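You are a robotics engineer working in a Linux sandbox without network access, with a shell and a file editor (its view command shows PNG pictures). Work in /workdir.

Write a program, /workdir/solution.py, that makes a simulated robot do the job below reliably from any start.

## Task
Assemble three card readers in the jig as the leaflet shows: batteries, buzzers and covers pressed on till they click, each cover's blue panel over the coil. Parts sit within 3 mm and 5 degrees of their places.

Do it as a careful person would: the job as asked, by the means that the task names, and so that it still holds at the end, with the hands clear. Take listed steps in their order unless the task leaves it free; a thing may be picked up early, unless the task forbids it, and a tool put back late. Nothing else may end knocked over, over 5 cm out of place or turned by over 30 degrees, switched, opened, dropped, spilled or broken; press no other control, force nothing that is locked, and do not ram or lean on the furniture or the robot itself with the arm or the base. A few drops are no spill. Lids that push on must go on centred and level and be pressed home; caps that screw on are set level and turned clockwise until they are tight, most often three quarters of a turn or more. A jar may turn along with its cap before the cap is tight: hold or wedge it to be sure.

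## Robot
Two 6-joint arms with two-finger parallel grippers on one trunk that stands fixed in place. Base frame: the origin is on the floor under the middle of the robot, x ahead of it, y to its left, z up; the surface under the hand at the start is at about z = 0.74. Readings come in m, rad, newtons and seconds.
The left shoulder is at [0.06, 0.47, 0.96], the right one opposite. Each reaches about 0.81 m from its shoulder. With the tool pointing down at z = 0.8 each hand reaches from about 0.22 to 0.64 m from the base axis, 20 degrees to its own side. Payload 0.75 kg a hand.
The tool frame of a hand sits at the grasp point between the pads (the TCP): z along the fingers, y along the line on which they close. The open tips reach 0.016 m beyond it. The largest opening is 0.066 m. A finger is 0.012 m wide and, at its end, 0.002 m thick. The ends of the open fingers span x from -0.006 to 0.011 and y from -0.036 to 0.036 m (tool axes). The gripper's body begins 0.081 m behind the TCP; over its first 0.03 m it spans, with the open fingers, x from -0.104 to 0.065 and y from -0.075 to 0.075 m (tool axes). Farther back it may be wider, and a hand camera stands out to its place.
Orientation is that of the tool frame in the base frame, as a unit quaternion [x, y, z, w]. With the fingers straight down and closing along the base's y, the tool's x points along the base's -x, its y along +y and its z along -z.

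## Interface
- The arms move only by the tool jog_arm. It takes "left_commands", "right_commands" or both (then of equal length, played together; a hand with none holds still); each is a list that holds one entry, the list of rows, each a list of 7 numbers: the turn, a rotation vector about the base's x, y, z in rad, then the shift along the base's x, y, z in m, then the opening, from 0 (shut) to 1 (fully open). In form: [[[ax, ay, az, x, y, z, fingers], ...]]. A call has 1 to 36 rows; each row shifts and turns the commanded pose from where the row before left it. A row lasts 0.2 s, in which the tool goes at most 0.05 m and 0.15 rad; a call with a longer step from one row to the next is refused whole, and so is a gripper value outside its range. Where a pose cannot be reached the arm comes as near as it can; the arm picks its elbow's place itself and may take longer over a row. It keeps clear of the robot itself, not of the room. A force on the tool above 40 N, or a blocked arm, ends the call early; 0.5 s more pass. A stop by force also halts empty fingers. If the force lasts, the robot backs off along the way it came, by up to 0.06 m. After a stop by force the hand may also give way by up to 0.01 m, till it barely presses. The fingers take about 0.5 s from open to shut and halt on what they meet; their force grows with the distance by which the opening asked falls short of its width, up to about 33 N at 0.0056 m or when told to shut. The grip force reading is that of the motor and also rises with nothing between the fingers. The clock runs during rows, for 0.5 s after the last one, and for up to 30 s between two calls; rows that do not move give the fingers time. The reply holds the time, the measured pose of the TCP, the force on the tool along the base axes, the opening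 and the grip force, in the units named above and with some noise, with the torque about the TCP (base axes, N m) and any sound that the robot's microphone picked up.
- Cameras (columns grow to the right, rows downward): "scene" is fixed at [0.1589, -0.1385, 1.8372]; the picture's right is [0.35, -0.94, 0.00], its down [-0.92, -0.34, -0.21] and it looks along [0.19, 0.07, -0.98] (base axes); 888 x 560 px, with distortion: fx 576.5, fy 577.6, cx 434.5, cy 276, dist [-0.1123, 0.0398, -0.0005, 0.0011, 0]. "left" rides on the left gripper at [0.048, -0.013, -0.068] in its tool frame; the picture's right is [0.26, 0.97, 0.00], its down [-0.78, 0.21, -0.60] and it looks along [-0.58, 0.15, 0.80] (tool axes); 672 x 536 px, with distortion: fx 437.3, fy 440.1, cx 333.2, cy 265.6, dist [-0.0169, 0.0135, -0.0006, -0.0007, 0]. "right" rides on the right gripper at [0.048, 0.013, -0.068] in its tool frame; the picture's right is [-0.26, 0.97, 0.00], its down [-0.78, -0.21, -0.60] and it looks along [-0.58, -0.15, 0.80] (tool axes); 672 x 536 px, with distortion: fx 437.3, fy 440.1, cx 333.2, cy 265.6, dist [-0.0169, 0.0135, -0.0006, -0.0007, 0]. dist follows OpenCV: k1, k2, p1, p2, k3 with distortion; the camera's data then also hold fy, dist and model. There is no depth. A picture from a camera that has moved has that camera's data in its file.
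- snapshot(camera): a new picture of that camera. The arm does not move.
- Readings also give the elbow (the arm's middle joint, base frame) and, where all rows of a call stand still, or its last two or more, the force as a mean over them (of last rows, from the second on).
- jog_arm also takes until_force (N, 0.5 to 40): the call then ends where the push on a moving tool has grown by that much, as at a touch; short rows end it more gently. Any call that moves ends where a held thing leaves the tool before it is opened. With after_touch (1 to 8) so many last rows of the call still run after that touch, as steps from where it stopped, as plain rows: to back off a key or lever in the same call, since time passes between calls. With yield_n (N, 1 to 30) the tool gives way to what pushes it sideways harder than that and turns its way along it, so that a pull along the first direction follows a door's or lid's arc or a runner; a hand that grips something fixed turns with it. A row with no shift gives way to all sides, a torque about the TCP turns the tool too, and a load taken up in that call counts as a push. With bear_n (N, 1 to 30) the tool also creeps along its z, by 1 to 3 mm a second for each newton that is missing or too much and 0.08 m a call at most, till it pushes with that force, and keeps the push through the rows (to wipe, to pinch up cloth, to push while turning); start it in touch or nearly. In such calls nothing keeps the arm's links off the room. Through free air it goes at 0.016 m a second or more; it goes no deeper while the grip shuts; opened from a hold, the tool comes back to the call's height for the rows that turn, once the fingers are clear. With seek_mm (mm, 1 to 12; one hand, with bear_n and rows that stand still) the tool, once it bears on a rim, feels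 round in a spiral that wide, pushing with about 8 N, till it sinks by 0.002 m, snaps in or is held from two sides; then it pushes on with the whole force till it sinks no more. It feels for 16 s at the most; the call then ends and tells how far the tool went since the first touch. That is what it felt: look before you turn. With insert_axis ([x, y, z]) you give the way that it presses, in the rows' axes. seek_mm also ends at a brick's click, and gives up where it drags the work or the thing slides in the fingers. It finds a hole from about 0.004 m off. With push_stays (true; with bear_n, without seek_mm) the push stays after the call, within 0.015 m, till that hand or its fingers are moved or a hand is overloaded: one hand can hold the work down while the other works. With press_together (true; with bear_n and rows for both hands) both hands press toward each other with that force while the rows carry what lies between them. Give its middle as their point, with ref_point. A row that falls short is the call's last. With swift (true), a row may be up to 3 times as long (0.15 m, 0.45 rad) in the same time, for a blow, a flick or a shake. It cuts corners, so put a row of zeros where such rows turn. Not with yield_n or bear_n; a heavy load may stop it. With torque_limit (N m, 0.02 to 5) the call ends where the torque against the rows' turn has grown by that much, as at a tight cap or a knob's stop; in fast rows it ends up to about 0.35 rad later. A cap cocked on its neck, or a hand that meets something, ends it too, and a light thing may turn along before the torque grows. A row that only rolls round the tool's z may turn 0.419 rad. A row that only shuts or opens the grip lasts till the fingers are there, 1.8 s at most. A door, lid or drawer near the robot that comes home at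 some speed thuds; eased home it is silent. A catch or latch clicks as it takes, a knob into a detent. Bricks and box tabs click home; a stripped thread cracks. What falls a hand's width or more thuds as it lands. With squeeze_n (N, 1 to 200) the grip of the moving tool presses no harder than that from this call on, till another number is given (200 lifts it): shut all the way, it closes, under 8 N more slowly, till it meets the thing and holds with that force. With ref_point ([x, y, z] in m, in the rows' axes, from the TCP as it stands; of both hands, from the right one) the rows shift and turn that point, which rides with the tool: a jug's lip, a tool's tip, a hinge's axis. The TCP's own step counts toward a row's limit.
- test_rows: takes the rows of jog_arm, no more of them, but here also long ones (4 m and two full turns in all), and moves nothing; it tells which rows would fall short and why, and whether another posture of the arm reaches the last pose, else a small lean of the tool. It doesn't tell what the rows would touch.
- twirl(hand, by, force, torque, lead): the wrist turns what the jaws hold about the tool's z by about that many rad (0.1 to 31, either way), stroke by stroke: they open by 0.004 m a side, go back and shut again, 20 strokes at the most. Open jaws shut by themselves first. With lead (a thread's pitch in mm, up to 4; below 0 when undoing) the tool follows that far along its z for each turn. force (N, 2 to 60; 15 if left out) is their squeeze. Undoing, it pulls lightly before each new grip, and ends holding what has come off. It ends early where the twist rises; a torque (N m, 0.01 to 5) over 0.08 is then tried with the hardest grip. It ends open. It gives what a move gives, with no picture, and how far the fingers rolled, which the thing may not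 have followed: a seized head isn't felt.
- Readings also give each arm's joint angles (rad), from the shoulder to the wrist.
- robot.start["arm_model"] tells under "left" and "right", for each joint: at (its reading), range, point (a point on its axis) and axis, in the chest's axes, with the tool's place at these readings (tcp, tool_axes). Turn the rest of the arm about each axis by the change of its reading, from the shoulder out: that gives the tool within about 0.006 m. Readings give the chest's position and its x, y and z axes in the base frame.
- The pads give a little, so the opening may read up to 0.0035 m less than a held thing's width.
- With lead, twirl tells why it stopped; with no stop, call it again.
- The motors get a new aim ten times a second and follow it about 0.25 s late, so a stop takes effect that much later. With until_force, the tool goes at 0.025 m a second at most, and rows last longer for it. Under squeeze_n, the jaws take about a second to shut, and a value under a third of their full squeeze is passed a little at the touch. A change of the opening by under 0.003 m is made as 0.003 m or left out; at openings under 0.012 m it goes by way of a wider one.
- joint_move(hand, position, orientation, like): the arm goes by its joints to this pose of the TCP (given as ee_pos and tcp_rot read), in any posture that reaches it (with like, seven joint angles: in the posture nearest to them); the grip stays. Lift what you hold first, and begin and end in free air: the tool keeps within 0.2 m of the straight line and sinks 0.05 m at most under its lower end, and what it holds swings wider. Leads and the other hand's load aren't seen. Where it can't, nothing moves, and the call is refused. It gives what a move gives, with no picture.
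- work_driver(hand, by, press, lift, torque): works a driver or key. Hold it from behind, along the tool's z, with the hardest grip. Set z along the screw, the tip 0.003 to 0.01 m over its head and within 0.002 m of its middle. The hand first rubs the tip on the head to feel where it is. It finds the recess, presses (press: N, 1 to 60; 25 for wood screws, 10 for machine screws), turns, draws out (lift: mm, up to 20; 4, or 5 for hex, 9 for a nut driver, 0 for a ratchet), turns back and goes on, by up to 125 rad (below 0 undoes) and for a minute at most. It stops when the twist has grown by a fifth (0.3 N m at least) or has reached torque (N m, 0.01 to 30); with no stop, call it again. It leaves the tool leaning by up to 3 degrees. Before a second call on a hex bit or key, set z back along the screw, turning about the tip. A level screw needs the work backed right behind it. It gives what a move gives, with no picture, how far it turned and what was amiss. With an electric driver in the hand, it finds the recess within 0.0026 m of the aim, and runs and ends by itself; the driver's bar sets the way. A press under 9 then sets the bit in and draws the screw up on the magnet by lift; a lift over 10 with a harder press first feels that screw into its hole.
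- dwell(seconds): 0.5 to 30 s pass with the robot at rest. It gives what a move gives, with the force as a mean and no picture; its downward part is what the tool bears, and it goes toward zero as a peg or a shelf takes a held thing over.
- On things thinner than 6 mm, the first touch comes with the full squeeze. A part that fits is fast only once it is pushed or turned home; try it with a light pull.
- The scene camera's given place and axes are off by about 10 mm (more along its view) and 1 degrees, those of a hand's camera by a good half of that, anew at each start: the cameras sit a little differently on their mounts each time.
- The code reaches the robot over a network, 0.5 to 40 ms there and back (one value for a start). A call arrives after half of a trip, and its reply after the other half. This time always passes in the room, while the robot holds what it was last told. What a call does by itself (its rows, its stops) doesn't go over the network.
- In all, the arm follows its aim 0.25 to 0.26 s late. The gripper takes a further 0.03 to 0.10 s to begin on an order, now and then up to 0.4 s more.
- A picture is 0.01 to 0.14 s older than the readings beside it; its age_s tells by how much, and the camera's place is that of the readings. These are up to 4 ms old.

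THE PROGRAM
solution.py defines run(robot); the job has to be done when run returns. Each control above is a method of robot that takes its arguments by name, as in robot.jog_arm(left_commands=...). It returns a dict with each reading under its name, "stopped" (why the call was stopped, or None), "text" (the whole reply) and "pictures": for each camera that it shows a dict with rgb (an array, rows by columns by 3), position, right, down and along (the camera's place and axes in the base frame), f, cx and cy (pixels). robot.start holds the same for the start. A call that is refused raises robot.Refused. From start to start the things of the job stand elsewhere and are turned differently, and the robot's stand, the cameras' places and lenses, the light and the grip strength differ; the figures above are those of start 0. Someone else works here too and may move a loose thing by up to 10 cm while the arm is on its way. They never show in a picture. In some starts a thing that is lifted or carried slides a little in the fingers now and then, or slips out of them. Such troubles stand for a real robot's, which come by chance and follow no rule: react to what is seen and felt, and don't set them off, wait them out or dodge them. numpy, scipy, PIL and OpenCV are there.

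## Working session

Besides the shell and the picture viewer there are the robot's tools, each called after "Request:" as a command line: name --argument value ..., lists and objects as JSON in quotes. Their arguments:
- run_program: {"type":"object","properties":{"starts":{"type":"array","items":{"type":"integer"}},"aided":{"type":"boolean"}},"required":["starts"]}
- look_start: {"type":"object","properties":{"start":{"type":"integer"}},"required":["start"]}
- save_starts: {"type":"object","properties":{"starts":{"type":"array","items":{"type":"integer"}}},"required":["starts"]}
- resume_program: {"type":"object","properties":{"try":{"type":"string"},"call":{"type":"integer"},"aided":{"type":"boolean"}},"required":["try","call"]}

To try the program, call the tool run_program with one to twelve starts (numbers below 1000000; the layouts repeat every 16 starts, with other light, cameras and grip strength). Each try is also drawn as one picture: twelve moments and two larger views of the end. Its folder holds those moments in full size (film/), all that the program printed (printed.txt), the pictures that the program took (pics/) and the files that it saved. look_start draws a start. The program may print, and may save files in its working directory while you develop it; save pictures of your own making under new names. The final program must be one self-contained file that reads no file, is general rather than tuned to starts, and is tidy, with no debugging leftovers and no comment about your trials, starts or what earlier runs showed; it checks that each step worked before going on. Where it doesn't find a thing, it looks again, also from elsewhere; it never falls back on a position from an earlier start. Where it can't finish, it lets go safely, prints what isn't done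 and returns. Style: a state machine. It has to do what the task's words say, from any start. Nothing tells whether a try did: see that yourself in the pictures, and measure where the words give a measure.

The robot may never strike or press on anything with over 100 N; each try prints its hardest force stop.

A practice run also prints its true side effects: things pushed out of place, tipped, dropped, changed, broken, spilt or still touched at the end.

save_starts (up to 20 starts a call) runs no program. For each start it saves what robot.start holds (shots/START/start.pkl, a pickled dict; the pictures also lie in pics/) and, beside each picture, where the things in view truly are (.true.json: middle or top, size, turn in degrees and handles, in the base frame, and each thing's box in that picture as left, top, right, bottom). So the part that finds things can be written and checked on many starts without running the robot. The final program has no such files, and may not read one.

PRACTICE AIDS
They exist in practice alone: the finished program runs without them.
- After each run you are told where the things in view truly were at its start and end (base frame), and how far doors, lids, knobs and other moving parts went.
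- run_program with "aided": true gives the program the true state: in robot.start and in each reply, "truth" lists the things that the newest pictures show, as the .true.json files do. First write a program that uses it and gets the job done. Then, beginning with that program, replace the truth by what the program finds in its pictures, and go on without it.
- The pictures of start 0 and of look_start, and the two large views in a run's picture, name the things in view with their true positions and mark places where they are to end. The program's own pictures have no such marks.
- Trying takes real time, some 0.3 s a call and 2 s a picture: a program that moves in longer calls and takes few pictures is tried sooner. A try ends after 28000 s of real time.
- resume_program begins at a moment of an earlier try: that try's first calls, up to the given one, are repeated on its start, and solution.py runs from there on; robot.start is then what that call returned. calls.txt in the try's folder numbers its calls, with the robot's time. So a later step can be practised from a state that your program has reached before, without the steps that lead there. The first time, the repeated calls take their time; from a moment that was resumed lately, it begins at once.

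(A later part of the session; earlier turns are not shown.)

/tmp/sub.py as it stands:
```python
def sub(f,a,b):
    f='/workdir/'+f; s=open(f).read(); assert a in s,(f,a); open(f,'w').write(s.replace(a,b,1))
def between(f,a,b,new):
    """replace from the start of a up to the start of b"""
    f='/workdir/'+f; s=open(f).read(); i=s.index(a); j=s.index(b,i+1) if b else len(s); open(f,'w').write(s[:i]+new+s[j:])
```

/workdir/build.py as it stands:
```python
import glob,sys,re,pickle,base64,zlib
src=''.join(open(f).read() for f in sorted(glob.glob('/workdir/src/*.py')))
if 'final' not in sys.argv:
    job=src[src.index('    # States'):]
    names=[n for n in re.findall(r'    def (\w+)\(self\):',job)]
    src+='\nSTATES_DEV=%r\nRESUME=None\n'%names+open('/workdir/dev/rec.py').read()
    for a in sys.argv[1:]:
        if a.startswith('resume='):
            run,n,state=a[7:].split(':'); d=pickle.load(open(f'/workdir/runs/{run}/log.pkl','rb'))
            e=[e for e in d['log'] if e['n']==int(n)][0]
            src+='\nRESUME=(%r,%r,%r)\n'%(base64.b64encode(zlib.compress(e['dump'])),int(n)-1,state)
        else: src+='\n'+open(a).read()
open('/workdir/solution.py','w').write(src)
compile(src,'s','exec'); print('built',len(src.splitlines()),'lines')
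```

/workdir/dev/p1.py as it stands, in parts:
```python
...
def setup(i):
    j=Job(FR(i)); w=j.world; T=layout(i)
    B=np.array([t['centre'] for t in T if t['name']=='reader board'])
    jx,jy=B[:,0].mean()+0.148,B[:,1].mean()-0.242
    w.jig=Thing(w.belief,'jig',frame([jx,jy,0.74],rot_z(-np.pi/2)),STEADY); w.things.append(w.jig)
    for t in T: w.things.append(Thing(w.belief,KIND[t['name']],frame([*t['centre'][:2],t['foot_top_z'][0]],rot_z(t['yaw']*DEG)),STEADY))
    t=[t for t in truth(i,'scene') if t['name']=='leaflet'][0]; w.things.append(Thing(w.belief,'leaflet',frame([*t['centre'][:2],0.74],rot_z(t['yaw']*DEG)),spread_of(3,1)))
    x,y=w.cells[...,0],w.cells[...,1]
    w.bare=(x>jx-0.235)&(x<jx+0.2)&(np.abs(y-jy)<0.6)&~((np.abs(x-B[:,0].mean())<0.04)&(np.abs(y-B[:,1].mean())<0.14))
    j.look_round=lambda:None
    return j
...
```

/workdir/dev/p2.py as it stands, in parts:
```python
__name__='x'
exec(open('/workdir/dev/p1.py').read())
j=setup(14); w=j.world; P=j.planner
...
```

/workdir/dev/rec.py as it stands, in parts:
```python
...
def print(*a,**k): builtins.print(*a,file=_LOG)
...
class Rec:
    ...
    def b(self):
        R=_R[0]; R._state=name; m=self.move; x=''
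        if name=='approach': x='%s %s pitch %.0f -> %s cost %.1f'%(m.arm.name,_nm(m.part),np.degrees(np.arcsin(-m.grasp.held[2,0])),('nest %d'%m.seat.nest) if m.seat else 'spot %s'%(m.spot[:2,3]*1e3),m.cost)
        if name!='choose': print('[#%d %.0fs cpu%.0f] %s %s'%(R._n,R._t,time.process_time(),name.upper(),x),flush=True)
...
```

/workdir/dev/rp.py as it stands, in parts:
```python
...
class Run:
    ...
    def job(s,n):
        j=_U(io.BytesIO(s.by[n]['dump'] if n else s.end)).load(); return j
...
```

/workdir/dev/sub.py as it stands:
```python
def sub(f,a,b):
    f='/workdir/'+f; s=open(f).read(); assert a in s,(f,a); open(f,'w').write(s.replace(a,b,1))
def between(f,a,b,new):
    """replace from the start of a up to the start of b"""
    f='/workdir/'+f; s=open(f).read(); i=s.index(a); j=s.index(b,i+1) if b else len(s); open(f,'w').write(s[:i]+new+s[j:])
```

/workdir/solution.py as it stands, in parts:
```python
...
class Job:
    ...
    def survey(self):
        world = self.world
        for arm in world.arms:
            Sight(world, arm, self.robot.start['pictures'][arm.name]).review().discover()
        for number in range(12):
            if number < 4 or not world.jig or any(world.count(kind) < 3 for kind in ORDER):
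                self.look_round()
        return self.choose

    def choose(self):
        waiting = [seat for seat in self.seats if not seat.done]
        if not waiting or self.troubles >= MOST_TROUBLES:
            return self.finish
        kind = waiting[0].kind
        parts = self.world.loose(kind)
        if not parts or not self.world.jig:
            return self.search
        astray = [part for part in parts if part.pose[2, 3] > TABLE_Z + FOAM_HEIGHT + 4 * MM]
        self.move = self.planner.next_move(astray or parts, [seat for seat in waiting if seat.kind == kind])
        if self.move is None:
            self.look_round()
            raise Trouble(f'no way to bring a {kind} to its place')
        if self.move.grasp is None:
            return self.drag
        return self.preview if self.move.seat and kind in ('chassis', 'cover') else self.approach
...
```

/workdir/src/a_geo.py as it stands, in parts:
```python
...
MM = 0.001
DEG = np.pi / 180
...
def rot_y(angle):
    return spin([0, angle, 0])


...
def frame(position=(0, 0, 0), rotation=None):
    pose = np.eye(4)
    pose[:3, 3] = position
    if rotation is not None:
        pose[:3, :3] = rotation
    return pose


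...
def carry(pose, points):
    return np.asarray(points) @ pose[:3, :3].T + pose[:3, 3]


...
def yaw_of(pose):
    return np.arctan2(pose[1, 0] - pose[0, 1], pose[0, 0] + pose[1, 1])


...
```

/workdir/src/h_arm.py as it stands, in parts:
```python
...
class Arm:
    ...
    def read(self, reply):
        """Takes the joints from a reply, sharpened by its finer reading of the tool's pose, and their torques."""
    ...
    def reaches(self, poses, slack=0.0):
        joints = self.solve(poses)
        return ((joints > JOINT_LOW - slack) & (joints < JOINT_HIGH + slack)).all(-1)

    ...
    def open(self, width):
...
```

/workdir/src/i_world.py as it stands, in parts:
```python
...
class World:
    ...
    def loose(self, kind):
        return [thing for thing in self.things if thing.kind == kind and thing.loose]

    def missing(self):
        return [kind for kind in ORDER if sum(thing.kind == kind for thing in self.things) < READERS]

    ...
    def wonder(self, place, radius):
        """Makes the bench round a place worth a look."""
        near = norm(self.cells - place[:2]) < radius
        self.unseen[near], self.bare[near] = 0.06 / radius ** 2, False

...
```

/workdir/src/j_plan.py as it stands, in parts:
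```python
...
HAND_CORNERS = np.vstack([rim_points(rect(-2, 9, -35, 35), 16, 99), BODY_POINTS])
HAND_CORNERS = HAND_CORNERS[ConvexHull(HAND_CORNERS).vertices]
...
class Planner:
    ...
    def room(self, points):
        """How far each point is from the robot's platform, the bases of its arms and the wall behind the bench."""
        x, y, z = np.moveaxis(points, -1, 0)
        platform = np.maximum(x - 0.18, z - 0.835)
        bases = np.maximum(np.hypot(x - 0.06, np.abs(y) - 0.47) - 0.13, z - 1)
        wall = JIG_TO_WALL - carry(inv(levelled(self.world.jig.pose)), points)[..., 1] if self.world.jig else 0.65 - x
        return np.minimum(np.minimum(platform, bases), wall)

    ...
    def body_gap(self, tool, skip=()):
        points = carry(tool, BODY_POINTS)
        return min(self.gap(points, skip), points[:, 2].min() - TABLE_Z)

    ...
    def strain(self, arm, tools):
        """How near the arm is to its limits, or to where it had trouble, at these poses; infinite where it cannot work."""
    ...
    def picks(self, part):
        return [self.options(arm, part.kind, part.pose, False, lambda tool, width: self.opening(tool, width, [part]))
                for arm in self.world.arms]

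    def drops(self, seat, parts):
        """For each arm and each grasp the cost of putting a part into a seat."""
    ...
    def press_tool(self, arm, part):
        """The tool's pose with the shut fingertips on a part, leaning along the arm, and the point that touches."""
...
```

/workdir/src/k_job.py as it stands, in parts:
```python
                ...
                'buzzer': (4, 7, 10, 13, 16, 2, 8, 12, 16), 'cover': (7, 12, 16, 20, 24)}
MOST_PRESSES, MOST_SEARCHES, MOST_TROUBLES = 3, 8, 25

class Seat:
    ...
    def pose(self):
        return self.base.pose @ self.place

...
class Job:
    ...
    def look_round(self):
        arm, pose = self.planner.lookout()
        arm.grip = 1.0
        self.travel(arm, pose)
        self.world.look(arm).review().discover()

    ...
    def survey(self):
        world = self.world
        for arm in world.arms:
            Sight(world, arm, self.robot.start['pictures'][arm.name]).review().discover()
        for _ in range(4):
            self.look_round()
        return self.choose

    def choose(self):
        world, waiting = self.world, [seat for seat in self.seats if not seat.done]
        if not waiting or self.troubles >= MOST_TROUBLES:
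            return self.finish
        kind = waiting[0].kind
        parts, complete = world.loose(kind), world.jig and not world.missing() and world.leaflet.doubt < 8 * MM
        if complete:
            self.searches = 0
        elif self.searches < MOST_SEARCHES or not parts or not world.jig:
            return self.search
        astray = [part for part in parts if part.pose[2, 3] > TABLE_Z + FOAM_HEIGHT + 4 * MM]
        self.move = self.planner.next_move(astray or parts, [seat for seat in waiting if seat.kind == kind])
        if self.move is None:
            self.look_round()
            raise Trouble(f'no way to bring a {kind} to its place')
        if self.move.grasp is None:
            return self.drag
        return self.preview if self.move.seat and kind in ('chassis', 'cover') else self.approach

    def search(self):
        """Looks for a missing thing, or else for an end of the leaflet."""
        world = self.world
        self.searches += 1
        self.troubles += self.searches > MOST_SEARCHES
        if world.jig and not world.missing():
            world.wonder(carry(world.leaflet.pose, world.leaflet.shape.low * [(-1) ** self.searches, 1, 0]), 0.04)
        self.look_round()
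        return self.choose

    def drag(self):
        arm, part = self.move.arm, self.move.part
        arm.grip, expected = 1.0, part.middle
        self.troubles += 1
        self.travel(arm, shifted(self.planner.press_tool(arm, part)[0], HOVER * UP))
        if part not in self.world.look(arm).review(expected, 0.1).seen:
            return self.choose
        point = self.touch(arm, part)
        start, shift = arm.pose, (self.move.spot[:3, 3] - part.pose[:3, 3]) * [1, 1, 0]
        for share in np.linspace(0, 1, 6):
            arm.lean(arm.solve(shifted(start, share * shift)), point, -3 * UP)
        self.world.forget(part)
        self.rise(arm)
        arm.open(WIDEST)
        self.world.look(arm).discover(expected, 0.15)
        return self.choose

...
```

```bash
cd /workdir; export OMP_NUM_THREADS=1 OPENBLAS_NUM_THREADS=1; python3 - <<'E'
exec(open('/workdir/dev/sub.py').read())
between('src/k_job.py',"        for _ in range(4):\n            self.look_round()","        astray =",'''        for number in range(12):
            if number < 4 or not world.jig or world.missing():
                self.look_round()
        for end in (1, -1, 1, -1):
            if world.jig and world.leaflet.doubt > 8 * MM:
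                world.wonder(carry(world.leaflet.pose, world.leaflet.shape.low * [end, 1, 0]), 0.04)
                self.look_round()
        return self.choose

    def choose(self):
        world, waiting = self.world, [seat for seat in self.seats if not seat.done]
        if not waiting or self.troubles >= MOST_TROUBLES:
            return self.finish
        kind = waiting[0].kind
        parts = world.loose(kind)
        if world.jig and not world.missing():
            self.searches = 0
        elif self.searches < MOST_SEARCHES or not parts or not world.jig:
            return self.search
''')
between('src/k_job.py',"    def search(self):","    def drag(self):",'''    def search(self):
        self.searches += 1
        self.troubles += self.searches > MOST_SEARCHES
        self.look_round()
        return self.choose

''')
sub('src/k_job.py',"MOST_TROUBLES = 3, 8, 25","MOST_TROUBLES = 3, 5, 25")
sub('dev/p1.py',"    x,y=w.cells","    w.leaflet=w.things[-1]; w.missing=lambda:[]\n    x,y=w.cells")
E
(python3 dev/p1.py 0 1 2 3 4 5 6 7 > /tmp/a.txt 2>&1 &  python3 dev/p1.py 8 9 10 11 12 13 14 15 > /tmp/b.txt 2>&1; wait); cat /tmp/a.txt /tmp/b.txt
```

```text
0 jig [ 0.511 -0.042] 38s ch0L:-15/0.3/15 [ch L -30 0.39,-0.10] ch2R:0/0.0/10 [ch L -25 0.39,-0.10] ch1R:-20/0.3/15 bo0L:-20/0.7/20 [bo L 0 0.32,0.00] bo2R:-5/0.0/5 [bo L 0 0.32,0.00] bo1R:-20/0.7/20 ba2R:0/0.0/0 ba0L:-10/0.1/5 ba1R:-15/0.2/15 bu2R:0/0.3/0 bu1R:-5/0.3/10 bu0R:-25/0.8/25 co2R:0/0.0/0 co1R:20/0.4/15 [co R 0 0.36,-0.03] co0L:-15/0.3/15
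1 jig [0.512 0.058] 31s ch0L:0/0.0/0 ch1L:-15/0.2/15 ch2L:-40/4.1/30 bo0L:0/0.0/0 bo1L:-20/0.8/15 [bo L -5 0.38,0.02] bo2R:-25/0.7/20 ba0L:0/0.0/0 ba1L:5/0.1/5 ba2R:-15/0.3/15 bu0L:0/0.3/0 bu2R:-10/0.4/10 bu1R:-25/1.0/25 co2R:-20/0.5/20 [co R 0 0.33,-0.01] co0L:0/0.0/0 [co R 0 0.33,-0.06] co1L:-15/0.2/15
2 jig [0.511 0.06 ] 36s ch0L:0/0.0/0 ch1L:15/0.4/15 [ch L 15 0.39,-0.04] ch2R:-20/0.5/20 bo0L:0/0.0/0 bo1L:-15/0.9/15 [bo L 0 0.37,0.00] bo2R:-25/0.7/20 ba0L:0/0.0/0 ba1L:-5/0.0/5 ba2R:-15/0.3/15 bu0L:-5/0.3/0 bu2R:-10/0.4/10 bu1L:20/0.7/10 co2R:-20/0.5/20 [co R 0 0.36,0.01] co0L:0/0.0/0 [co R 0 0.34,-0.08] co1L:-15/0.2/15
3 jig [0.509 0.007] 24s ch0L:-5/0.0/10 ch1L:20/3.8/25 [ch L -15 0.32,-0.05] ch2R:-10/0.1/10 bo0L:-10/0.1/10 bo1L:35/2.6/25 [bo L 0 0.32,-0.03] bo2R:-15/0.2/10 ba2R:-5/0.0/5 ba0L:-10/0.2/0 ba1R:-25/0.9/20 bu0L:0/0.3/0 bu2R:0/0.3/0 bu1L:-20/0.6/20 co2R:-10/0.1/10 co1R:-35/1.1/25 [co R -10 0.34,-0.04] co0L:-5/0.0/5
4 jig [ 0.561 -0.042] 34s ch0L:-30/0.8/25 [ch L 15 0.40,-0.05] ch2R:-10/0.1/15 [ch L -30 0.41,-0.09] ch1R:-30/1.0/25 bo0L:-35/1.2/30 [bo L 5 0.39,0.00] bo2R:-15/0.2/15 [bo L -5 0.40,-0.01] bo1R:-40/1.4/30 ba2R:-10/0.1/5 ba0L:-20/0.4/15 ba1R:35/2.4/20 bu2R:0/0.3/5 bu1R:-15/0.6/15 bu0L:20/0.7/20 co2R:-10/0.1/10 co1R:-30/1.0/25 [co R 0 0.39,-0.10] co0L:-30/0.8/25
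5 jig [ 0.511 -0.091] 22s ch1R:15/0.3/10 ch0L:-35/1.0/25 [ch L -5 0.35,-0.03] ch2R:0/0.0/0 bo1R:25/0.9/10 bo0L:35/2.8/25 [bo L -5 0.34,-0.05] bo2R:0/0.0/0 ba2R:0/0.0/0 ba1R:-5/0.0/5 ba0L:-20/0.3/15 bu1R:0/0.3/0 bu2R:0/0.3/0 bu0R:-15/0.5/15 co2R:0/0.0/0 co1R:10/0.1/10 co0R:-40/1.9/25
6 jig [ 0.461 -0.092] 27s ch0L:-20/0.4/15 [ch L 5 0.30,-0.03] ch1R:0/0.0/0 [ch L -10 0.30,-0.03] ch2R:0/0.0/10 bo1R:15/0.3/5 bo0L:20/1.3/20 [bo L 0 0.32,-0.03] bo2R:0/0.0/10 ba1R:0/0.0/0 ba2R:0/0.0/0 ba0R:-10/0.2/15 bu1R:0/0.3/0 bu2R:5/0.4/0 bu0R:15/0.5/10 co1R:0/0.0/0 co2R:0/0.0/0 co0R:15/2.9/15
7 jig [ 0.51  -0.141] 47s [ch L -10 0.44,0.07] ch0R:-30/0.8/15 [ch L 0 0.46,0.08] ch1R:-35/1.1/0 [ch L -10 0.46,0.08] ch2R:-30/1.8/0 bo1R:-5/0.0/5 [bo L -5 0.46,0.05] bo0R:-25/0.5/20 [bo L -5 0.46,0.05] bo2R:-25/0.7/0 ba1R:0/0.0/0 ba2R:0/0.0/0 ba0R:-20/0.4/10 bu1R:0/0.3/0 bu2R:0/0.3/0 bu0R:-5/0.3/5 co1R:0/0.0/0 co2R:0/0.0/0 co0R:-10/2.0/15
8 jig [0.46  0.059] 27s ch0L:0/0.0/0 ch1L:5/0.0/10 ch2L:-35/1.0/25 bo0L:5/0.0/10 bo1L:5/0.6/10 [bo L -5 0.32,0.02] bo2R:-15/0.2/10 ba2R:-5/0.0/5 ba0L:5/0.4/0 ba1L:20/0.8/0 bu2R:0/0.3/0 bu0L:-15/0.5/0 bu1R:-20/0.6/20 co2R:-10/0.1/10 co1R:-40/3.2/25 [co R 5 0.33,0.00] co0L:0/0.0/0
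9 jig [ 0.51  -0.042] 42s ch0L:-15/0.3/15 ch1L:45/7.4/35 [ch L 25 0.35,-0.09] ch2R:0/0.0/5 bo0L:-20/0.7/20 [bo L -15 0.32,-0.09] bo2R:-5/0.0/5 [bo L 15 0.33,-0.08] bo1R:-25/0.5/20 ba2R:0/0.0/0 ba0L:-5/0.0/5 ba1R:-15/0.2/15 bu2R:0/0.3/0 bu1R:-5/0.3/10 bu0R:-25/0.8/25 co2R:0/0.0/0 co1R:-20/0.3/15 [co R 0 0.38,-0.03] co0L:-15/0.3/15
10 jig [0.461 0.007] 30s ch0L:0/0.0/0 ch1L:-15/0.3/15 [ch L 15 0.29,-0.10] ch2R:0/0.0/5 bo0L:0/0.0/0 bo1L:20/1.7/15 [bo L -10 0.31,-0.08] bo2R:5/0.0/10 ba2R:0/0.0/0 ba0L:0/0.0/0 ba1L:-5/0.0/5 bu2R:0/0.3/0 bu1R:10/0.4/10 bu0L:15/0.6/0 co2R:0/0.0/0 co1R:-20/0.5/15 [co R 0 0.31,-0.01] co0L:0/0.0/0
11 jig [ 0.561 -0.141] 39s ch0R:45/7.8/25 [ch L 45 0.40,-0.17] ch2R:0/0.0/0 [ch L 45 0.40,-0.17] ch1R:-10/0.1/10 bo2R:-15/0.2/5 [bo L -25 0.41,-0.09] bo1R:-15/0.2/15 [bo L -30 0.42,-0.09] bo0R:-35/1.1/25 ba2R:0/0.0/0 ba1R:-30/0.7/5 [ba L 20 0.38,-0.08] ba0R:-25/0.7/20 bu1R:0/0.3/0 bu2R:0/0.3/0 bu0R:-15/0.5/15 co2R:0/0.0/0 co1R:-10/0.1/10 co0R:-30/0.8/25
12 jig [ 0.461 -0.092] 32s ch0L:-20/0.6/15 [ch L 0 0.41,0.13] ch1R:-35/1.2/0 [ch L 0 0.41,0.13] ch2R:-35/1.5/0 bo1R:15/0.3/0 bo0L:20/1.3/20 [bo L 5 0.29,-0.07] bo2R:0/0.0/0 ba1R:0/0.0/0 ba2R:0/0.0/0 ba0L:10/0.1/10 bu1R:0/0.3/0 bu2R:0/0.3/0 bu0R:-5/0.3/5 co1R:0/0.0/0 co2R:-5/0.0/0 [co R 20 0.53,-0.37] co0R:-20/0.3/15
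13 jig [ 0.511 -0.042] 35s ch0L:-15/0.3/15 [ch L -10 0.33,-0.07] ch2R:0/0.0/5 [ch L 10 0.33,-0.07] ch1R:-20/0.3/20 bo0L:-20/0.7/20 [bo L 0 0.33,-0.03] bo2R:-5/0.0/5 [bo L 0 0.33,-0.03] bo1R:-25/0.5/20 ba2R:0/0.0/0 ba0L:10/0.1/5 ba1R:-15/0.2/15 bu2R:0/0.3/0 bu1R:-5/0.3/10 bu0L:-10/0.4/10 co2R:-5/0.0/0 co1R:-20/0.3/15 [co R 0 0.38,-0.03] co0L:-15/0.3/15
14 jig [ 0.562 -0.092] 38s ch0L:-40/4.0/35 [ch L 25 0.41,-0.08] ch2R:5/0.0/10 [ch L 20 0.41,-0.08] ch1R:-20/0.3/20 bo1R:-40/2.0/20 [bo L -15 0.40,-0.05] bo2R:-10/0.1/10 [bo L -15 0.40,-0.05] bo0R:45/8.9/35 ba2R:0/0.0/0 ba1R:-15/0.3/15 ba0L:-35/2.0/25 bu2R:0/0.3/0 bu1R:-10/0.4/10 bu0R:-25/0.9/25 co2R:5/0.0/5 co1R:-20/0.3/20 [DRAG 0.63,-0.37 26.9] co0R:35/6.8/35
15 jig [ 0.51  -0.042] 38s ch0L:-15/0.3/15 ch1L:45/8.1/35 [ch L 0 0.35,-0.05] ch2R:0/0.0/5 bo0L:-20/0.7/20 [bo L 10 0.34,-0.05] bo2R:-5/0.0/5 [bo L -5 0.34,-0.05] bo1R:-25/0.5/20 ba2R:0/0.0/0 ba0L:10/0.1/5 ba1L:-30/0.8/25 bu2R:0/0.3/0 bu1R:-5/0.3/10 bu0L:20/0.7/10 co2R:0/0.0/0 co1R:-20/0.3/15 [co R 0 0.38,-0.03] co0L:-15/0.3/15
```

```bash
cd /workdir; python3 build.py
```

```text
built 2248 lines
```

Request:
run_program --starts '[2,5,9,13,23,28,27,30]' --aided true

```text
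start 2: the program ran to its end; ended at 1022 s after 846 calls; force stops 0; side effects: none; picture: runs/019_start2/film.png
truly, at the start (base frame, m): reader chassis middle [0.479, 0.257, 0.749], turned -82.0 degrees; reader board middle [0.363, 0.378, 0.756], turned -93.0 degrees; reader chassis middle [0.53, 0.361, 0.749], turned -104.0 degrees; reader board middle [0.363, 0.3, 0.756], turned -88.0 degrees; reader chassis middle [0.593, 0.496, 0.749], turned 100.0 degrees; reader board middle [0.364, 0.227, 0.756], turned -88.0 degrees; battery pack middle [0.304, 0.063, 0.747], turned 132.0 degrees; buzzer middle [0.29, -0.078, 0.747], turned -84.0 degrees; reader cover middle [0.496, -0.207, 0.75], turned 140.0 degrees; battery pack middle [0.295, 0.157, 0.747], turned 91.0 degrees; buzzer middle [0.336, -0.053, 0.747], turned 164.0 degrees; reader cover middle [0.416, -0.368, 0.75], turned -179.0 degrees; battery pack middle [0.401, 0.056, 0.747], turned 0.0 degrees; buzzer middle [0.334, -0.107, 0.747], turned 157.0 degrees; reader cover middle [0.34, -0.207, 0.75], turned 166.0 degrees; leaflet middle [0.682, 0.06, 0.887], turned -90.0 degrees
truly, at the end (base frame, m): reader chassis middle [0.508, 0.15, 0.766], turned -90.0 degrees; reader chassis middle [0.508, 0.06, 0.766], turned -90.0 degrees; reader chassis middle [0.508, -0.03, 0.766], turned -90.0 degrees; reader cover middle [0.508, 0.15, 0.777], turned -90.0 degrees; reader cover middle [0.508, 0.06, 0.777], turned -90.0 degrees; reader cover middle [0.508, -0.03, 0.777], turned -90.0 degrees; untested board middle [0.306, -0.746, 0.777], turned -90.0 degrees; untested board middle [0.41, -0.746, 0.777], turned -90.0 degrees; small board tray middle [0.358, -0.82, 0.772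], turned -90.0 degrees; untested board middle [0.41, -0.82, 0.777], turned -90.0 degrees
insert: the buzzer has turned in the fingers
All three card readers are assembled.
END t=1022 calls=846 cpu=132

start 5: the program ran to its end; ended at 932 s after 777 calls; force stops 0; side effects: none; picture: runs/019_start5/film.png
truly, at the start (base frame, m): reader chassis middle [0.29, 0.105, 0.749], turned -2.0 degrees; reader board middle [0.362, 0.231, 0.756], turned -98.0 degrees; reader chassis middle [0.396, 0.386, 0.749], turned 109.0 degrees; reader board middle [0.363, 0.15, 0.756], turned -88.0 degrees; reader chassis middle [0.535, 0.257, 0.749], turned -128.0 degrees; reader board middle [0.363, 0.072, 0.756], turned -86.0 degrees; battery pack middle [0.296, -0.105, 0.747], turned 92.0 degrees; buzzer middle [0.585, -0.302, 0.747], turned -30.0 degrees; reader cover middle [0.507, -0.288, 0.75], turned -29.0 degrees; battery pack middle [0.331, -0.182, 0.747], turned -68.0 degrees; buzzer middle [0.487, -0.519, 0.747], turned -47.0 degrees; reader cover middle [0.424, -0.4, 0.75], turned -92.0 degrees; battery pack middle [0.467, 0.101, 0.747], turned -139.0 degrees; buzzer middle [0.402, -0.115, 0.747], turned -145.0 degrees; reader cover middle [0.612, -0.465, 0.75], turned -80.0 degrees; leaflet middle [0.687, -0.097, 0.887], turned -90.0 degrees
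truly, at the end (base frame, m): reader chassis middle [0.508, -0.001, 0.766], turned -90.0 degrees; reader board middle [0.53, 0.0, 0.774], turned -90.0 degrees; reader cover middle [0.508, -0.18, 0.777], turned -90.0 degrees; reader cover middle [0.508, -0.001, 0.777], turned -90.0 degrees; battery pack middle [0.478, 0.012, 0.774], turned 89.0 degrees; reader cover middle [0.508, -0.09, 0.777], turned -90.0 degrees
All three card readers are assembled.
END t=932 calls=777 cpu=117

start 9: the program ran to its end; ended at 966 s after 777 calls; force stops 0; side effects: none; picture: runs/019_start9/film.png
truly, at the start (base frame, m): reader chassis middle [0.486, 0.198, 0.749], turned 152.0 degrees; reader board middle [0.363, 0.278, 0.756], turned -93.0 degrees; reader chassis middle [0.275, 0.236, 0.749], turned -179.0 degrees; reader board middle [0.361, 0.2, 0.756], turned -93.0 degrees; reader chassis middle [0.651, 0.432, 0.749], turned -159.0 degrees; reader board middle [0.363, 0.122, 0.756], turned -86.0 degrees; battery pack middle [0.352, -0.03, 0.747], turned -58.0 degrees; buzzer middle [0.299, -0.144, 0.747], turned 69.0 degrees; reader cover middle [0.391, -0.186, 0.75], turned -122.0 degrees; battery pack middle [0.359, -0.348, 0.747], turned -16.0 degrees; buzzer middle [0.29, -0.345, 0.747], turned 83.0 degrees; reader cover middle [0.54, -0.346, 0.75], turned -117.0 degrees; battery pack middle [0.302, 0.025, 0.747], turned -9.0 degrees; buzzer middle [0.487, -0.216, 0.747], turned 50.0 degrees; reader cover middle [0.501, -0.516, 0.75], turned 132.0 degrees; leaflet middle [0.675, -0.003, 0.887], turned -89.0 degrees
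truly, at the end (base frame, m): reader chassis middle [0.508, 0.051, 0.766], turned -90.0 degrees; reader chassis middle [0.508, -0.129, 0.766], turned -90.0 degrees; reader chassis middle [0.508, -0.04, 0.766], turned -90.0 degrees; reader cover middle [0.508, -0.129, 0.777], turned -90.0 degrees; reader cover middle [0.508, -0.04, 0.777], turned -90.0 degrees; reader cover middle [0.508, 0.051, 0.777], turned -90.0 degrees
All three card readers are assembled.
END t=966 calls=777 cpu=128

start 13: the program ran to its end; ended at 1052 s after 852 calls; force stops 0; side effects: none; picture: runs/019_start13/film.png
truly, at the start (base frame, m): reader chassis middle [0.531, 0.189, 0.749], turned -125.0 degrees; reader board middle [0.363, 0.278, 0.756], turned -93.0 degrees; reader chassis middle [0.447, 0.386, 0.749], turned 69.0 degrees; reader board middle [0.363, 0.2, 0.756], turned -88.0 degrees; reader chassis middle [0.62, 0.383, 0.749], turned 126.0 degrees; reader board middle [0.363, 0.122, 0.756], turned -86.0 degrees; battery pack middle [0.402, -0.046, 0.747], turned 23.0 degrees; buzzer middle [0.493, -0.236, 0.747], turned 78.0 degrees; reader cover middle [0.66, -0.372, 0.75], turned 4.0 degrees; battery pack middle [0.451, -0.351, 0.747], turned -137.0 degrees; buzzer middle [0.533, -0.392, 0.747], turned -105.0 degrees; reader cover middle [0.312, -0.326, 0.75], turned -174.0 degrees; battery pack middle [0.29, 0.041, 0.747], turned -107.0 degrees; buzzer middle [0.38, 0.014, 0.747], turned -170.0 degrees; reader cover middle [0.331, -0.46, 0.75], turned 99.0 degrees; leaflet middle [0.688, 0.041, 0.887], turned -90.0 degrees
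truly, at the end (base frame, m): reader chassis middle [0.508, -0.129, 0.766], turned -90.0 degrees; reader chassis middle [0.508, 0.049, 0.766], turned -90.0 degrees; reader chassis middle [0.508, -0.04, 0.766], turned -90.0 degrees; reader cover middle [0.508, 0.049, 0.777], turned -90.0 degrees; reader cover middle [0.508, -0.04, 0.777], turned -90.0 degrees; reader cover middle [0.508, -0.129, 0.777], turned -90.0 degrees; untested board middle [0.306, -0.846, 0.777], turned -90.0 degrees; untested board middle [0.41, -0.846, 0.777], turned -90.0 degrees
All three card readers are assembled.
END t=1052 calls=852 cpu=136

start 23: the program ran to its end; ended at 728 s after 500 calls; force stops 0; side effects: none; picture: runs/019_start23/film.png
truly, at the start (base frame, m): reader chassis middle [0.512, 0.063, 0.749], turned 76.0 degrees; reader board middle [0.36, 0.18, 0.756], turned -90.0 degrees; reader chassis middle [0.493, 0.196, 0.749], turned -167.0 degrees; reader board middle [0.363, 0.1, 0.756], turned -88.0 degrees; reader chassis middle [0.612, 0.252, 0.749], turned 39.0 degrees; reader board middle [0.363, 0.022, 0.756], turned -86.0 degrees; battery pack middle [0.337, -0.133, 0.747], turned 150.0 degrees; buzzer middle [0.385, -0.131, 0.747], turned 159.0 degrees; reader cover middle [0.433, -0.347, 0.75], turned -121.0 degrees; battery pack middle [0.329, -0.065, 0.747], turned -107.0 degrees; buzzer middle [0.489, -0.446, 0.747], turned -66.0 degrees; reader cover middle [0.374, -0.564, 0.75], turned -89.0 degrees; battery pack middle [0.636, -0.398, 0.747], turned 71.0 degrees; buzzer middle [0.325, -0.288, 0.747], turned -74.0 degrees; reader cover middle [0.499, -0.561, 0.75], turned 180.0 degrees; leaflet middle [0.672, -0.104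, 0.887], turned -87.0 degrees
truly, at the end (base frame, m): reader chassis middle [0.508, -0.05, 0.766], turned -90.0 degrees; reader board middle [0.531, -0.229, 0.774], turned -90.0 degrees; reader chassis middle [0.508, -0.139, 0.766], turned -90.0 degrees; reader board middle [0.53, -0.05, 0.774], turned -90.0 degrees; reader chassis middle [0.509, -0.229, 0.766], turned -90.0 degrees; reader board middle [0.531, -0.139, 0.774], turned -90.0 degrees; battery pack middle [0.478, -0.127, 0.774], turned 90.0 degrees; buzzer middle [0.385, -0.131, 0.747], turned 159.0 degrees; reader cover middle [0.433, -0.347, 0.75], turned -121.0 degrees; battery pack middle [0.479, -0.217, 0.774], turned -90.0 degrees; buzzer middle [0.489, -0.446, 0.747], turned -66.0 degrees; reader cover middle [0.374, -0.564, 0.75], turned -89.0 degrees; battery pack middle [0.636, -0.398, 0.747], turned 71.0 degrees; buzzer middle [0.325, -0.288, 0.747], turned -74.0 degrees; reader cover middle [0.499, -0.561, 0.75], turned 180.0 degrees
choose: no way to bring a battery to its place
choose: no way to bring a battery to its place
choose: no way to bring a battery to its place
choose: no way to bring a battery to its place
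choose: no way to bring a battery to its place
choose: no way to bring a battery to its place
Not done: the battery of reader 1, the buzzer of reader 1, the buzzer of reader 2, the buzzer of reader 3, the
END t=728 calls=500 cpu=158

start 28: the program ran to its end; ended at 1001 s after 836 calls; force stops 0; side effects: none; picture: runs/019_start28/film.png
truly, at the start (base frame, m): reader chassis middle [0.465, 0.137, 0.749], turned 43.0 degrees; reader board middle [0.313, 0.228, 0.756], turned -93.0 degrees; reader chassis middle [0.54, 0.307, 0.749], turned 64.0 degrees; reader board middle [0.313, 0.15, 0.756], turned -88.0 degrees; reader chassis middle [0.376, 0.33, 0.749], turned -56.0 degrees; reader board middle [0.313, 0.072, 0.756], turned -86.0 degrees; battery pack middle [0.349, -0.029, 0.747], turned 157.0 degrees; buzzer middle [0.41, -0.304, 0.747], turned -168.0 degrees; reader cover middle [0.439, -0.565, 0.75], turned -96.0 degrees; battery pack middle [0.248, -0.005, 0.747], turned -172.0 degrees; buzzer middle [0.34, -0.079, 0.747], turned -11.0 degrees; reader cover middle [0.328, -0.446, 0.75], turned -70.0 degrees; battery pack middle [0.332, -0.154, 0.747], turned 169.0 degrees; buzzer middle [0.493, -0.305, 0.747], turned -164.0 degrees; reader cover middle [0.605, -0.489, 0.75], turned 98.0 degrees; leaflet middle [0.632, -0.09, 0.887], turned -90.0 degrees
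truly, at the end (base frame, m): reader chassis middle [0.459, -0.179, 0.766], turned -90.0 degrees; reader board middle [0.481, -0.179, 0.774], turned -90.0 degrees; reader chassis middle [0.459, -0.089, 0.766], turned -90.0 degrees; reader board middle [0.48, 0.0, 0.774], turned -90.0 degrees; reader chassis middle [0.458, 0.0, 0.766], turned -90.0 degrees; reader board middle [0.481, -0.089, 0.774], turned -90.0 degrees; battery pack middle [0.429, -0.167, 0.774], turned 90.0 degrees; buzzer middle [0.427, -0.102, 0.773], turned -143.0 degrees; reader cover middle [0.459, -0.179, 0.777], turned -90.0 degrees; battery pack middle [0.428, 0.013, 0.774], turned -90.0 degrees; buzzer middle [0.427, -0.192, 0.773], turned -29.0 degrees; reader cover middle [0.459, -0.089, 0.777], turned -90.0 degrees; battery pack middle [0.429, -0.077, 0.774], turned 90.0 degrees; buzzer middle [0.426, -0.012, 0.773], turned -20.0 degrees; reader cover middle [0.458, 0.0, 0.777], turned -90.0 degrees
inspect: the cover of reader 2 does not sit in its place
All three card readers are assembled.
END t=1001 calls=836 cpu=146

start 27: the program ran to its end; ended at 1189 s after 952 calls; force stops 0; side effects: none; picture: runs/019_start27/film.png
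truly, at the start (base frame, m): reader chassis middle [0.466, 0.288, 0.749], turned 17.0 degrees; reader board middle [0.413, 0.18, 0.756], turned -97.0 degrees; reader chassis middle [0.637, 0.138, 0.749], turned -105.0 degrees; reader board middle [0.413, 0.1, 0.756], turned -88.0 degrees; reader chassis middle [0.332, 0.205, 0.749], turned 6.0 degrees; reader board middle [0.413, 0.022, 0.756], turned -86.0 degrees; battery pack middle [0.526, 0.097, 0.747], turned 91.0 degrees; buzzer middle [0.452, -0.149, 0.747], turned -117.0 degrees; reader cover middle [0.383, -0.365, 0.75], turned 155.0 degrees; battery pack middle [0.346, -0.101, 0.747], turned 94.0 degrees; buzzer middle [0.537, -0.339, 0.747], turned 36.0 degrees; reader cover middle [0.396, -0.546, 0.75], turned -176.0 degrees; battery pack middle [0.482, 0.045, 0.747], turned 34.0 degrees; buzzer middle [0.534, -0.566, 0.747], turned -38.0 degrees; reader cover middle [0.501, -0.427, 0.75], turned 16.0 degrees; leaflet middle [0.732, -0.14, 0.887], turned -90.0 degrees
truly, at the end (base frame, m): reader chassis middle [0.557, -0.23, 0.766], turned -90.0 degrees; reader chassis middle [0.558, -0.05, 0.766], turned -90.0 degrees; reader chassis middle [0.558, -0.141, 0.766], turned -90.0 degrees; battery pack middle [0.528, -0.037, 0.774], turned 91.0 degrees; reader cover middle [0.558, -0.141, 0.777], turned -90.0 degrees; reader cover middle [0.558, -0.05, 0.777], turned -90.0 degrees; reader cover middle [0.557, -0.23, 0.777], turned -90.0 degrees
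bring: the right arm was stopped: stopped in row 5 (right hand): the held thing left the tool; the commanded p
All three card readers are assembled.
END t=1189 calls=952 cpu=152

start 30: the program ran to its end; ended at 1158 s after 926 calls; force stops 0; side effects: none; picture: runs/019_start30/film.png
truly, at the start (base frame, m): reader chassis middle [0.537, 0.119, 0.749], turned -80.0 degrees; reader board middle [0.413, 0.228, 0.756], turned -93.0 degrees; reader chassis middle [0.555, 0.223, 0.749], turned -115.0 degrees; reader board middle [0.413, 0.15, 0.756], turned -88.0 degrees; reader chassis middle [0.536, 0.383, 0.749], turned 37.0 degrees; reader board middle [0.415, 0.071, 0.756], turned -89.0 degrees; battery pack middle [0.448, -0.211, 0.747], turned -89.0 degrees; buzzer middle [0.338, -0.044, 0.747], turned -162.0 degrees; reader cover middle [0.581, -0.294, 0.75], turned -77.0 degrees; battery pack middle [0.362, -0.113, 0.747], turned 86.0 degrees; buzzer middle [0.343, -0.303, 0.747], turned 6.0 degrees; reader cover middle [0.713, -0.346, 0.75], turned -163.0 degrees; battery pack middle [0.458, -0.052, 0.747], turned 47.0 degrees; buzzer middle [0.409, -0.251, 0.747], turned -144.0 degrees; reader cover middle [0.5, -0.52, 0.75], turned 18.0 degrees; leaflet middle [0.729, -0.058, 0.887], turned -91.0 degrees
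truly, at the end (base frame, m): reader chassis middle [0.559, -0.001, 0.766], turned -90.0 degrees; reader chassis middle [0.558, -0.18, 0.766], turned -90.0 degrees; reader chassis middle [0.557, -0.09, 0.766], turned -90.0 degrees; reader cover middle [0.557, -0.09, 0.777], turned -90.0 degrees; reader cover middle [0.559, -0.001, 0.777], turned -90.0 degrees; reader cover middle [0.558, -0.18, 0.777], turned -90.0 degrees
grip: the fingers do not get down beside the chassis
inspect: the cover of reader 3 does not sit in its place
choose: no way to bring a cover to its place
All three card readers are assembled.
END t=1158 calls=926 cpu=160
```

```bash
cd /workdir; export OMP_NUM_THREADS=1 OPENBLAS_NUM_THREADS=1; ./pl 019_start23 | grep -n -E 'leaf|no way' | cut -c1-100 | head -12; cat > dev/u1.py <<'E'
exec(open('/workdir/dev/rp.py').read())
R=Run('019_start23')
for n in (R.snaps[-22],R.snaps[-1]):
    j=R.job(n); w=j.world; P=Planner(w); b=w.loose('battery')[0]; print(b.pose[:3,3],yaw_of(b.pose)/DEG,'leaf',w.leaflet.pose[:3,3],yaw_of(w.leaflet.pose)/DEG,w.leaflet.doubt,'jig',w.jig.pose[:3,3],yaw_of(w.jig.pose)/DEG)
    pk=P.picks(b); print([np.sort(c)[:4] for c,_ in pk]); seat=[s for s in j.seats if not s.done][0]; d=P.drops(seat,[b]); print(np.sort(d,1)[:,:4], [np.min(c+x) for (c,_),x in zip(pk,d)])
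    arm=w.arms[1]
    for g in P.grasps['battery']:
        for t in P.turns['battery']:
            T=b.pose@t@g.pose
            if arm.reaches(T) and abs(g.pose[2,1])<0.01: print(g.width,round(np.degrees(np.arcsin(-g.held[2,0]))),'yaw %.0f'%(yaw_of(T@frame(rotation=rot_y(np.pi)))/DEG),'strain %.1f room %.0f body %.0f'%(P.strain(arm,T),P.room(carry(T,HAND_CORNERS)).min()*1e3,P.body_gap(T,[b])*1e3))
    print(P.press_tool(arm,b)); break
E
python3 dev/u1.py
```

```text
13: new jig(502,-135) leaf q0.59 s6
17: unseen #5 leaf(676,-205)
22: look #7 r: leaf q0.95 s1, jig q0.81 s0, chas q0.78 s1, chas q0.71 s0, chas q0.76 s1, boar q0.83 
24: unseen #11 leaf(679,-204)
234: look #352 r: leaf q1.00 s0, jig q0.82 s0
237: look #356 r: leaf q1.00 s1, jig q0.73 s2
242: look #367 r: chas q0.76 s1, boar q0.90 s0, leaf q1.00 s0, jig q0.67 s1
304: look #446 r: leaf q0.95 s0, jig q0.77 s2, chas q0.72 s0, chas q0.66 s1, chas q0.70 s1, boar q0.
305:choose: no way to bring a battery to its place
308:choose: no way to bring a battery to its place
311:choose: no way to bring a battery to its place
313: look #453 l: leaf q0.71 s2, jig q0.64 s2, chas q0.75 s1, boar q0.90 s0, boar q0.64 s0
[ 0.638 -0.393  0.74 ] 71.6444878904458 leaf [ 0.681 -0.207  0.74 ] -86.66156023244532 0.00239280518550199 jig [ 0.507 -0.135  0.74 ] -89.77358146840423
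[array([inf, inf, inf, inf]), array([inf, inf, inf, inf])]
[[0.924 1.667 1.692 1.904]
 [0.106 0.184 0.184 0.209]] [np.float64(inf), np.float64(inf)]
0.018000000000000002 -40 yaw 162 strain 0.7 room 92 body 4
0.018000000000000002 -35 yaw 162 strain 0.5 room 89 body -5
0.018000000000000002 -30 yaw 162 strain 0.2 room 79 body -10
0.018000000000000002 -25 yaw 162 strain 0.0 room 70 body -10
0.018000000000000002 -20 yaw 162 strain 0.0 room 61 body -11
0.018000000000000002 -15 yaw 162 strain 0.0 room 52 body -11
0.018000000000000002 -10 yaw 162 strain 0.0 room 43 body -11
0.018000000000000002 -5 yaw 162 strain 0.0 room 35 body -10
0.018000000000000002 0 yaw 162 strain 0.7 room 27 body -10
0.018000000000000002 0 yaw -18 strain inf room -8 body -11
0.018000000000000002 5 yaw 162 strain 5.8 room 15 body -10
0.018000000000000002 5 yaw -18 strain inf room 3 body -11
0.018000000000000002 10 yaw -18 strain 2.5 room 15 body -11
0.018000000000000002 15 yaw -18 strain 0.3 room 28 body -10
0.018000000000000002 20 yaw -18 strain 0.0 room 41 body -10
0.018000000000000002 25 yaw -18 strain 0.0 room 54 body -10
0.018000000000000002 30 yaw -18 strain 0.1 room 66 body -10
0.018000000000000002 35 yaw -18 strain 0.5 room 78 body -3
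0.018000000000000002 40 yaw -18 strain 0.7 room 91 body 10
0.018000000000000002 45 yaw -18 strain 0.6 room 93 body 20
0.018000000000000002 50 yaw -18 strain 0.3 room 93 body 14
0.032 -40 yaw -108 strain 0.0 room 42 body -9
0.032 -35 yaw -108 strain 0.0 room 39 body -8
0.032 -30 yaw -108 strain 0.0 room 36 body -9
0.032 -25 yaw -108 strain 0.0 room 33 body -9
0.032 -20 yaw -108 strain 0.2 room 30 body -9
0.032 -15 yaw -108 strain 0.5 room 27 body -10
0.032 -10 yaw -108 strain 0.8 room 24 body -10
0.032 -5 yaw 72 strain 3.6 room 18 body -10
0.032 -5 yaw -108 strain 1.3 room 21 body -10
0.032 0 yaw 72 strain 1.5 room 22 body -10
0.032 0 yaw -108 strain 2.1 room 18 body -10
0.032 5 yaw 72 strain 0.6 room 26 body -11
0.032 5 yaw -108 strain 3.8 room 14 body -11
0.032 10 yaw 72 strain 0.2 room 30 body -10
0.032 15 yaw 72 strain 0.0 room 34 body -11
0.032 20 yaw 72 strain 0.0 room 38 body -11
0.032 25 yaw 72 strain 0.0 room 41 body -10
0.032 30 yaw 72 strain 0.0 room 44 body -9
0.032 35 yaw 72 strain 0.0 room 46 body -3
0.032 40 yaw 72 strain 0.0 room 49 body 2
0.032 45 yaw 72 strain 0.0 room 51 body 7
0.032 50 yaw 72 strain 0.0 room 54 body 11
(None, None)
```

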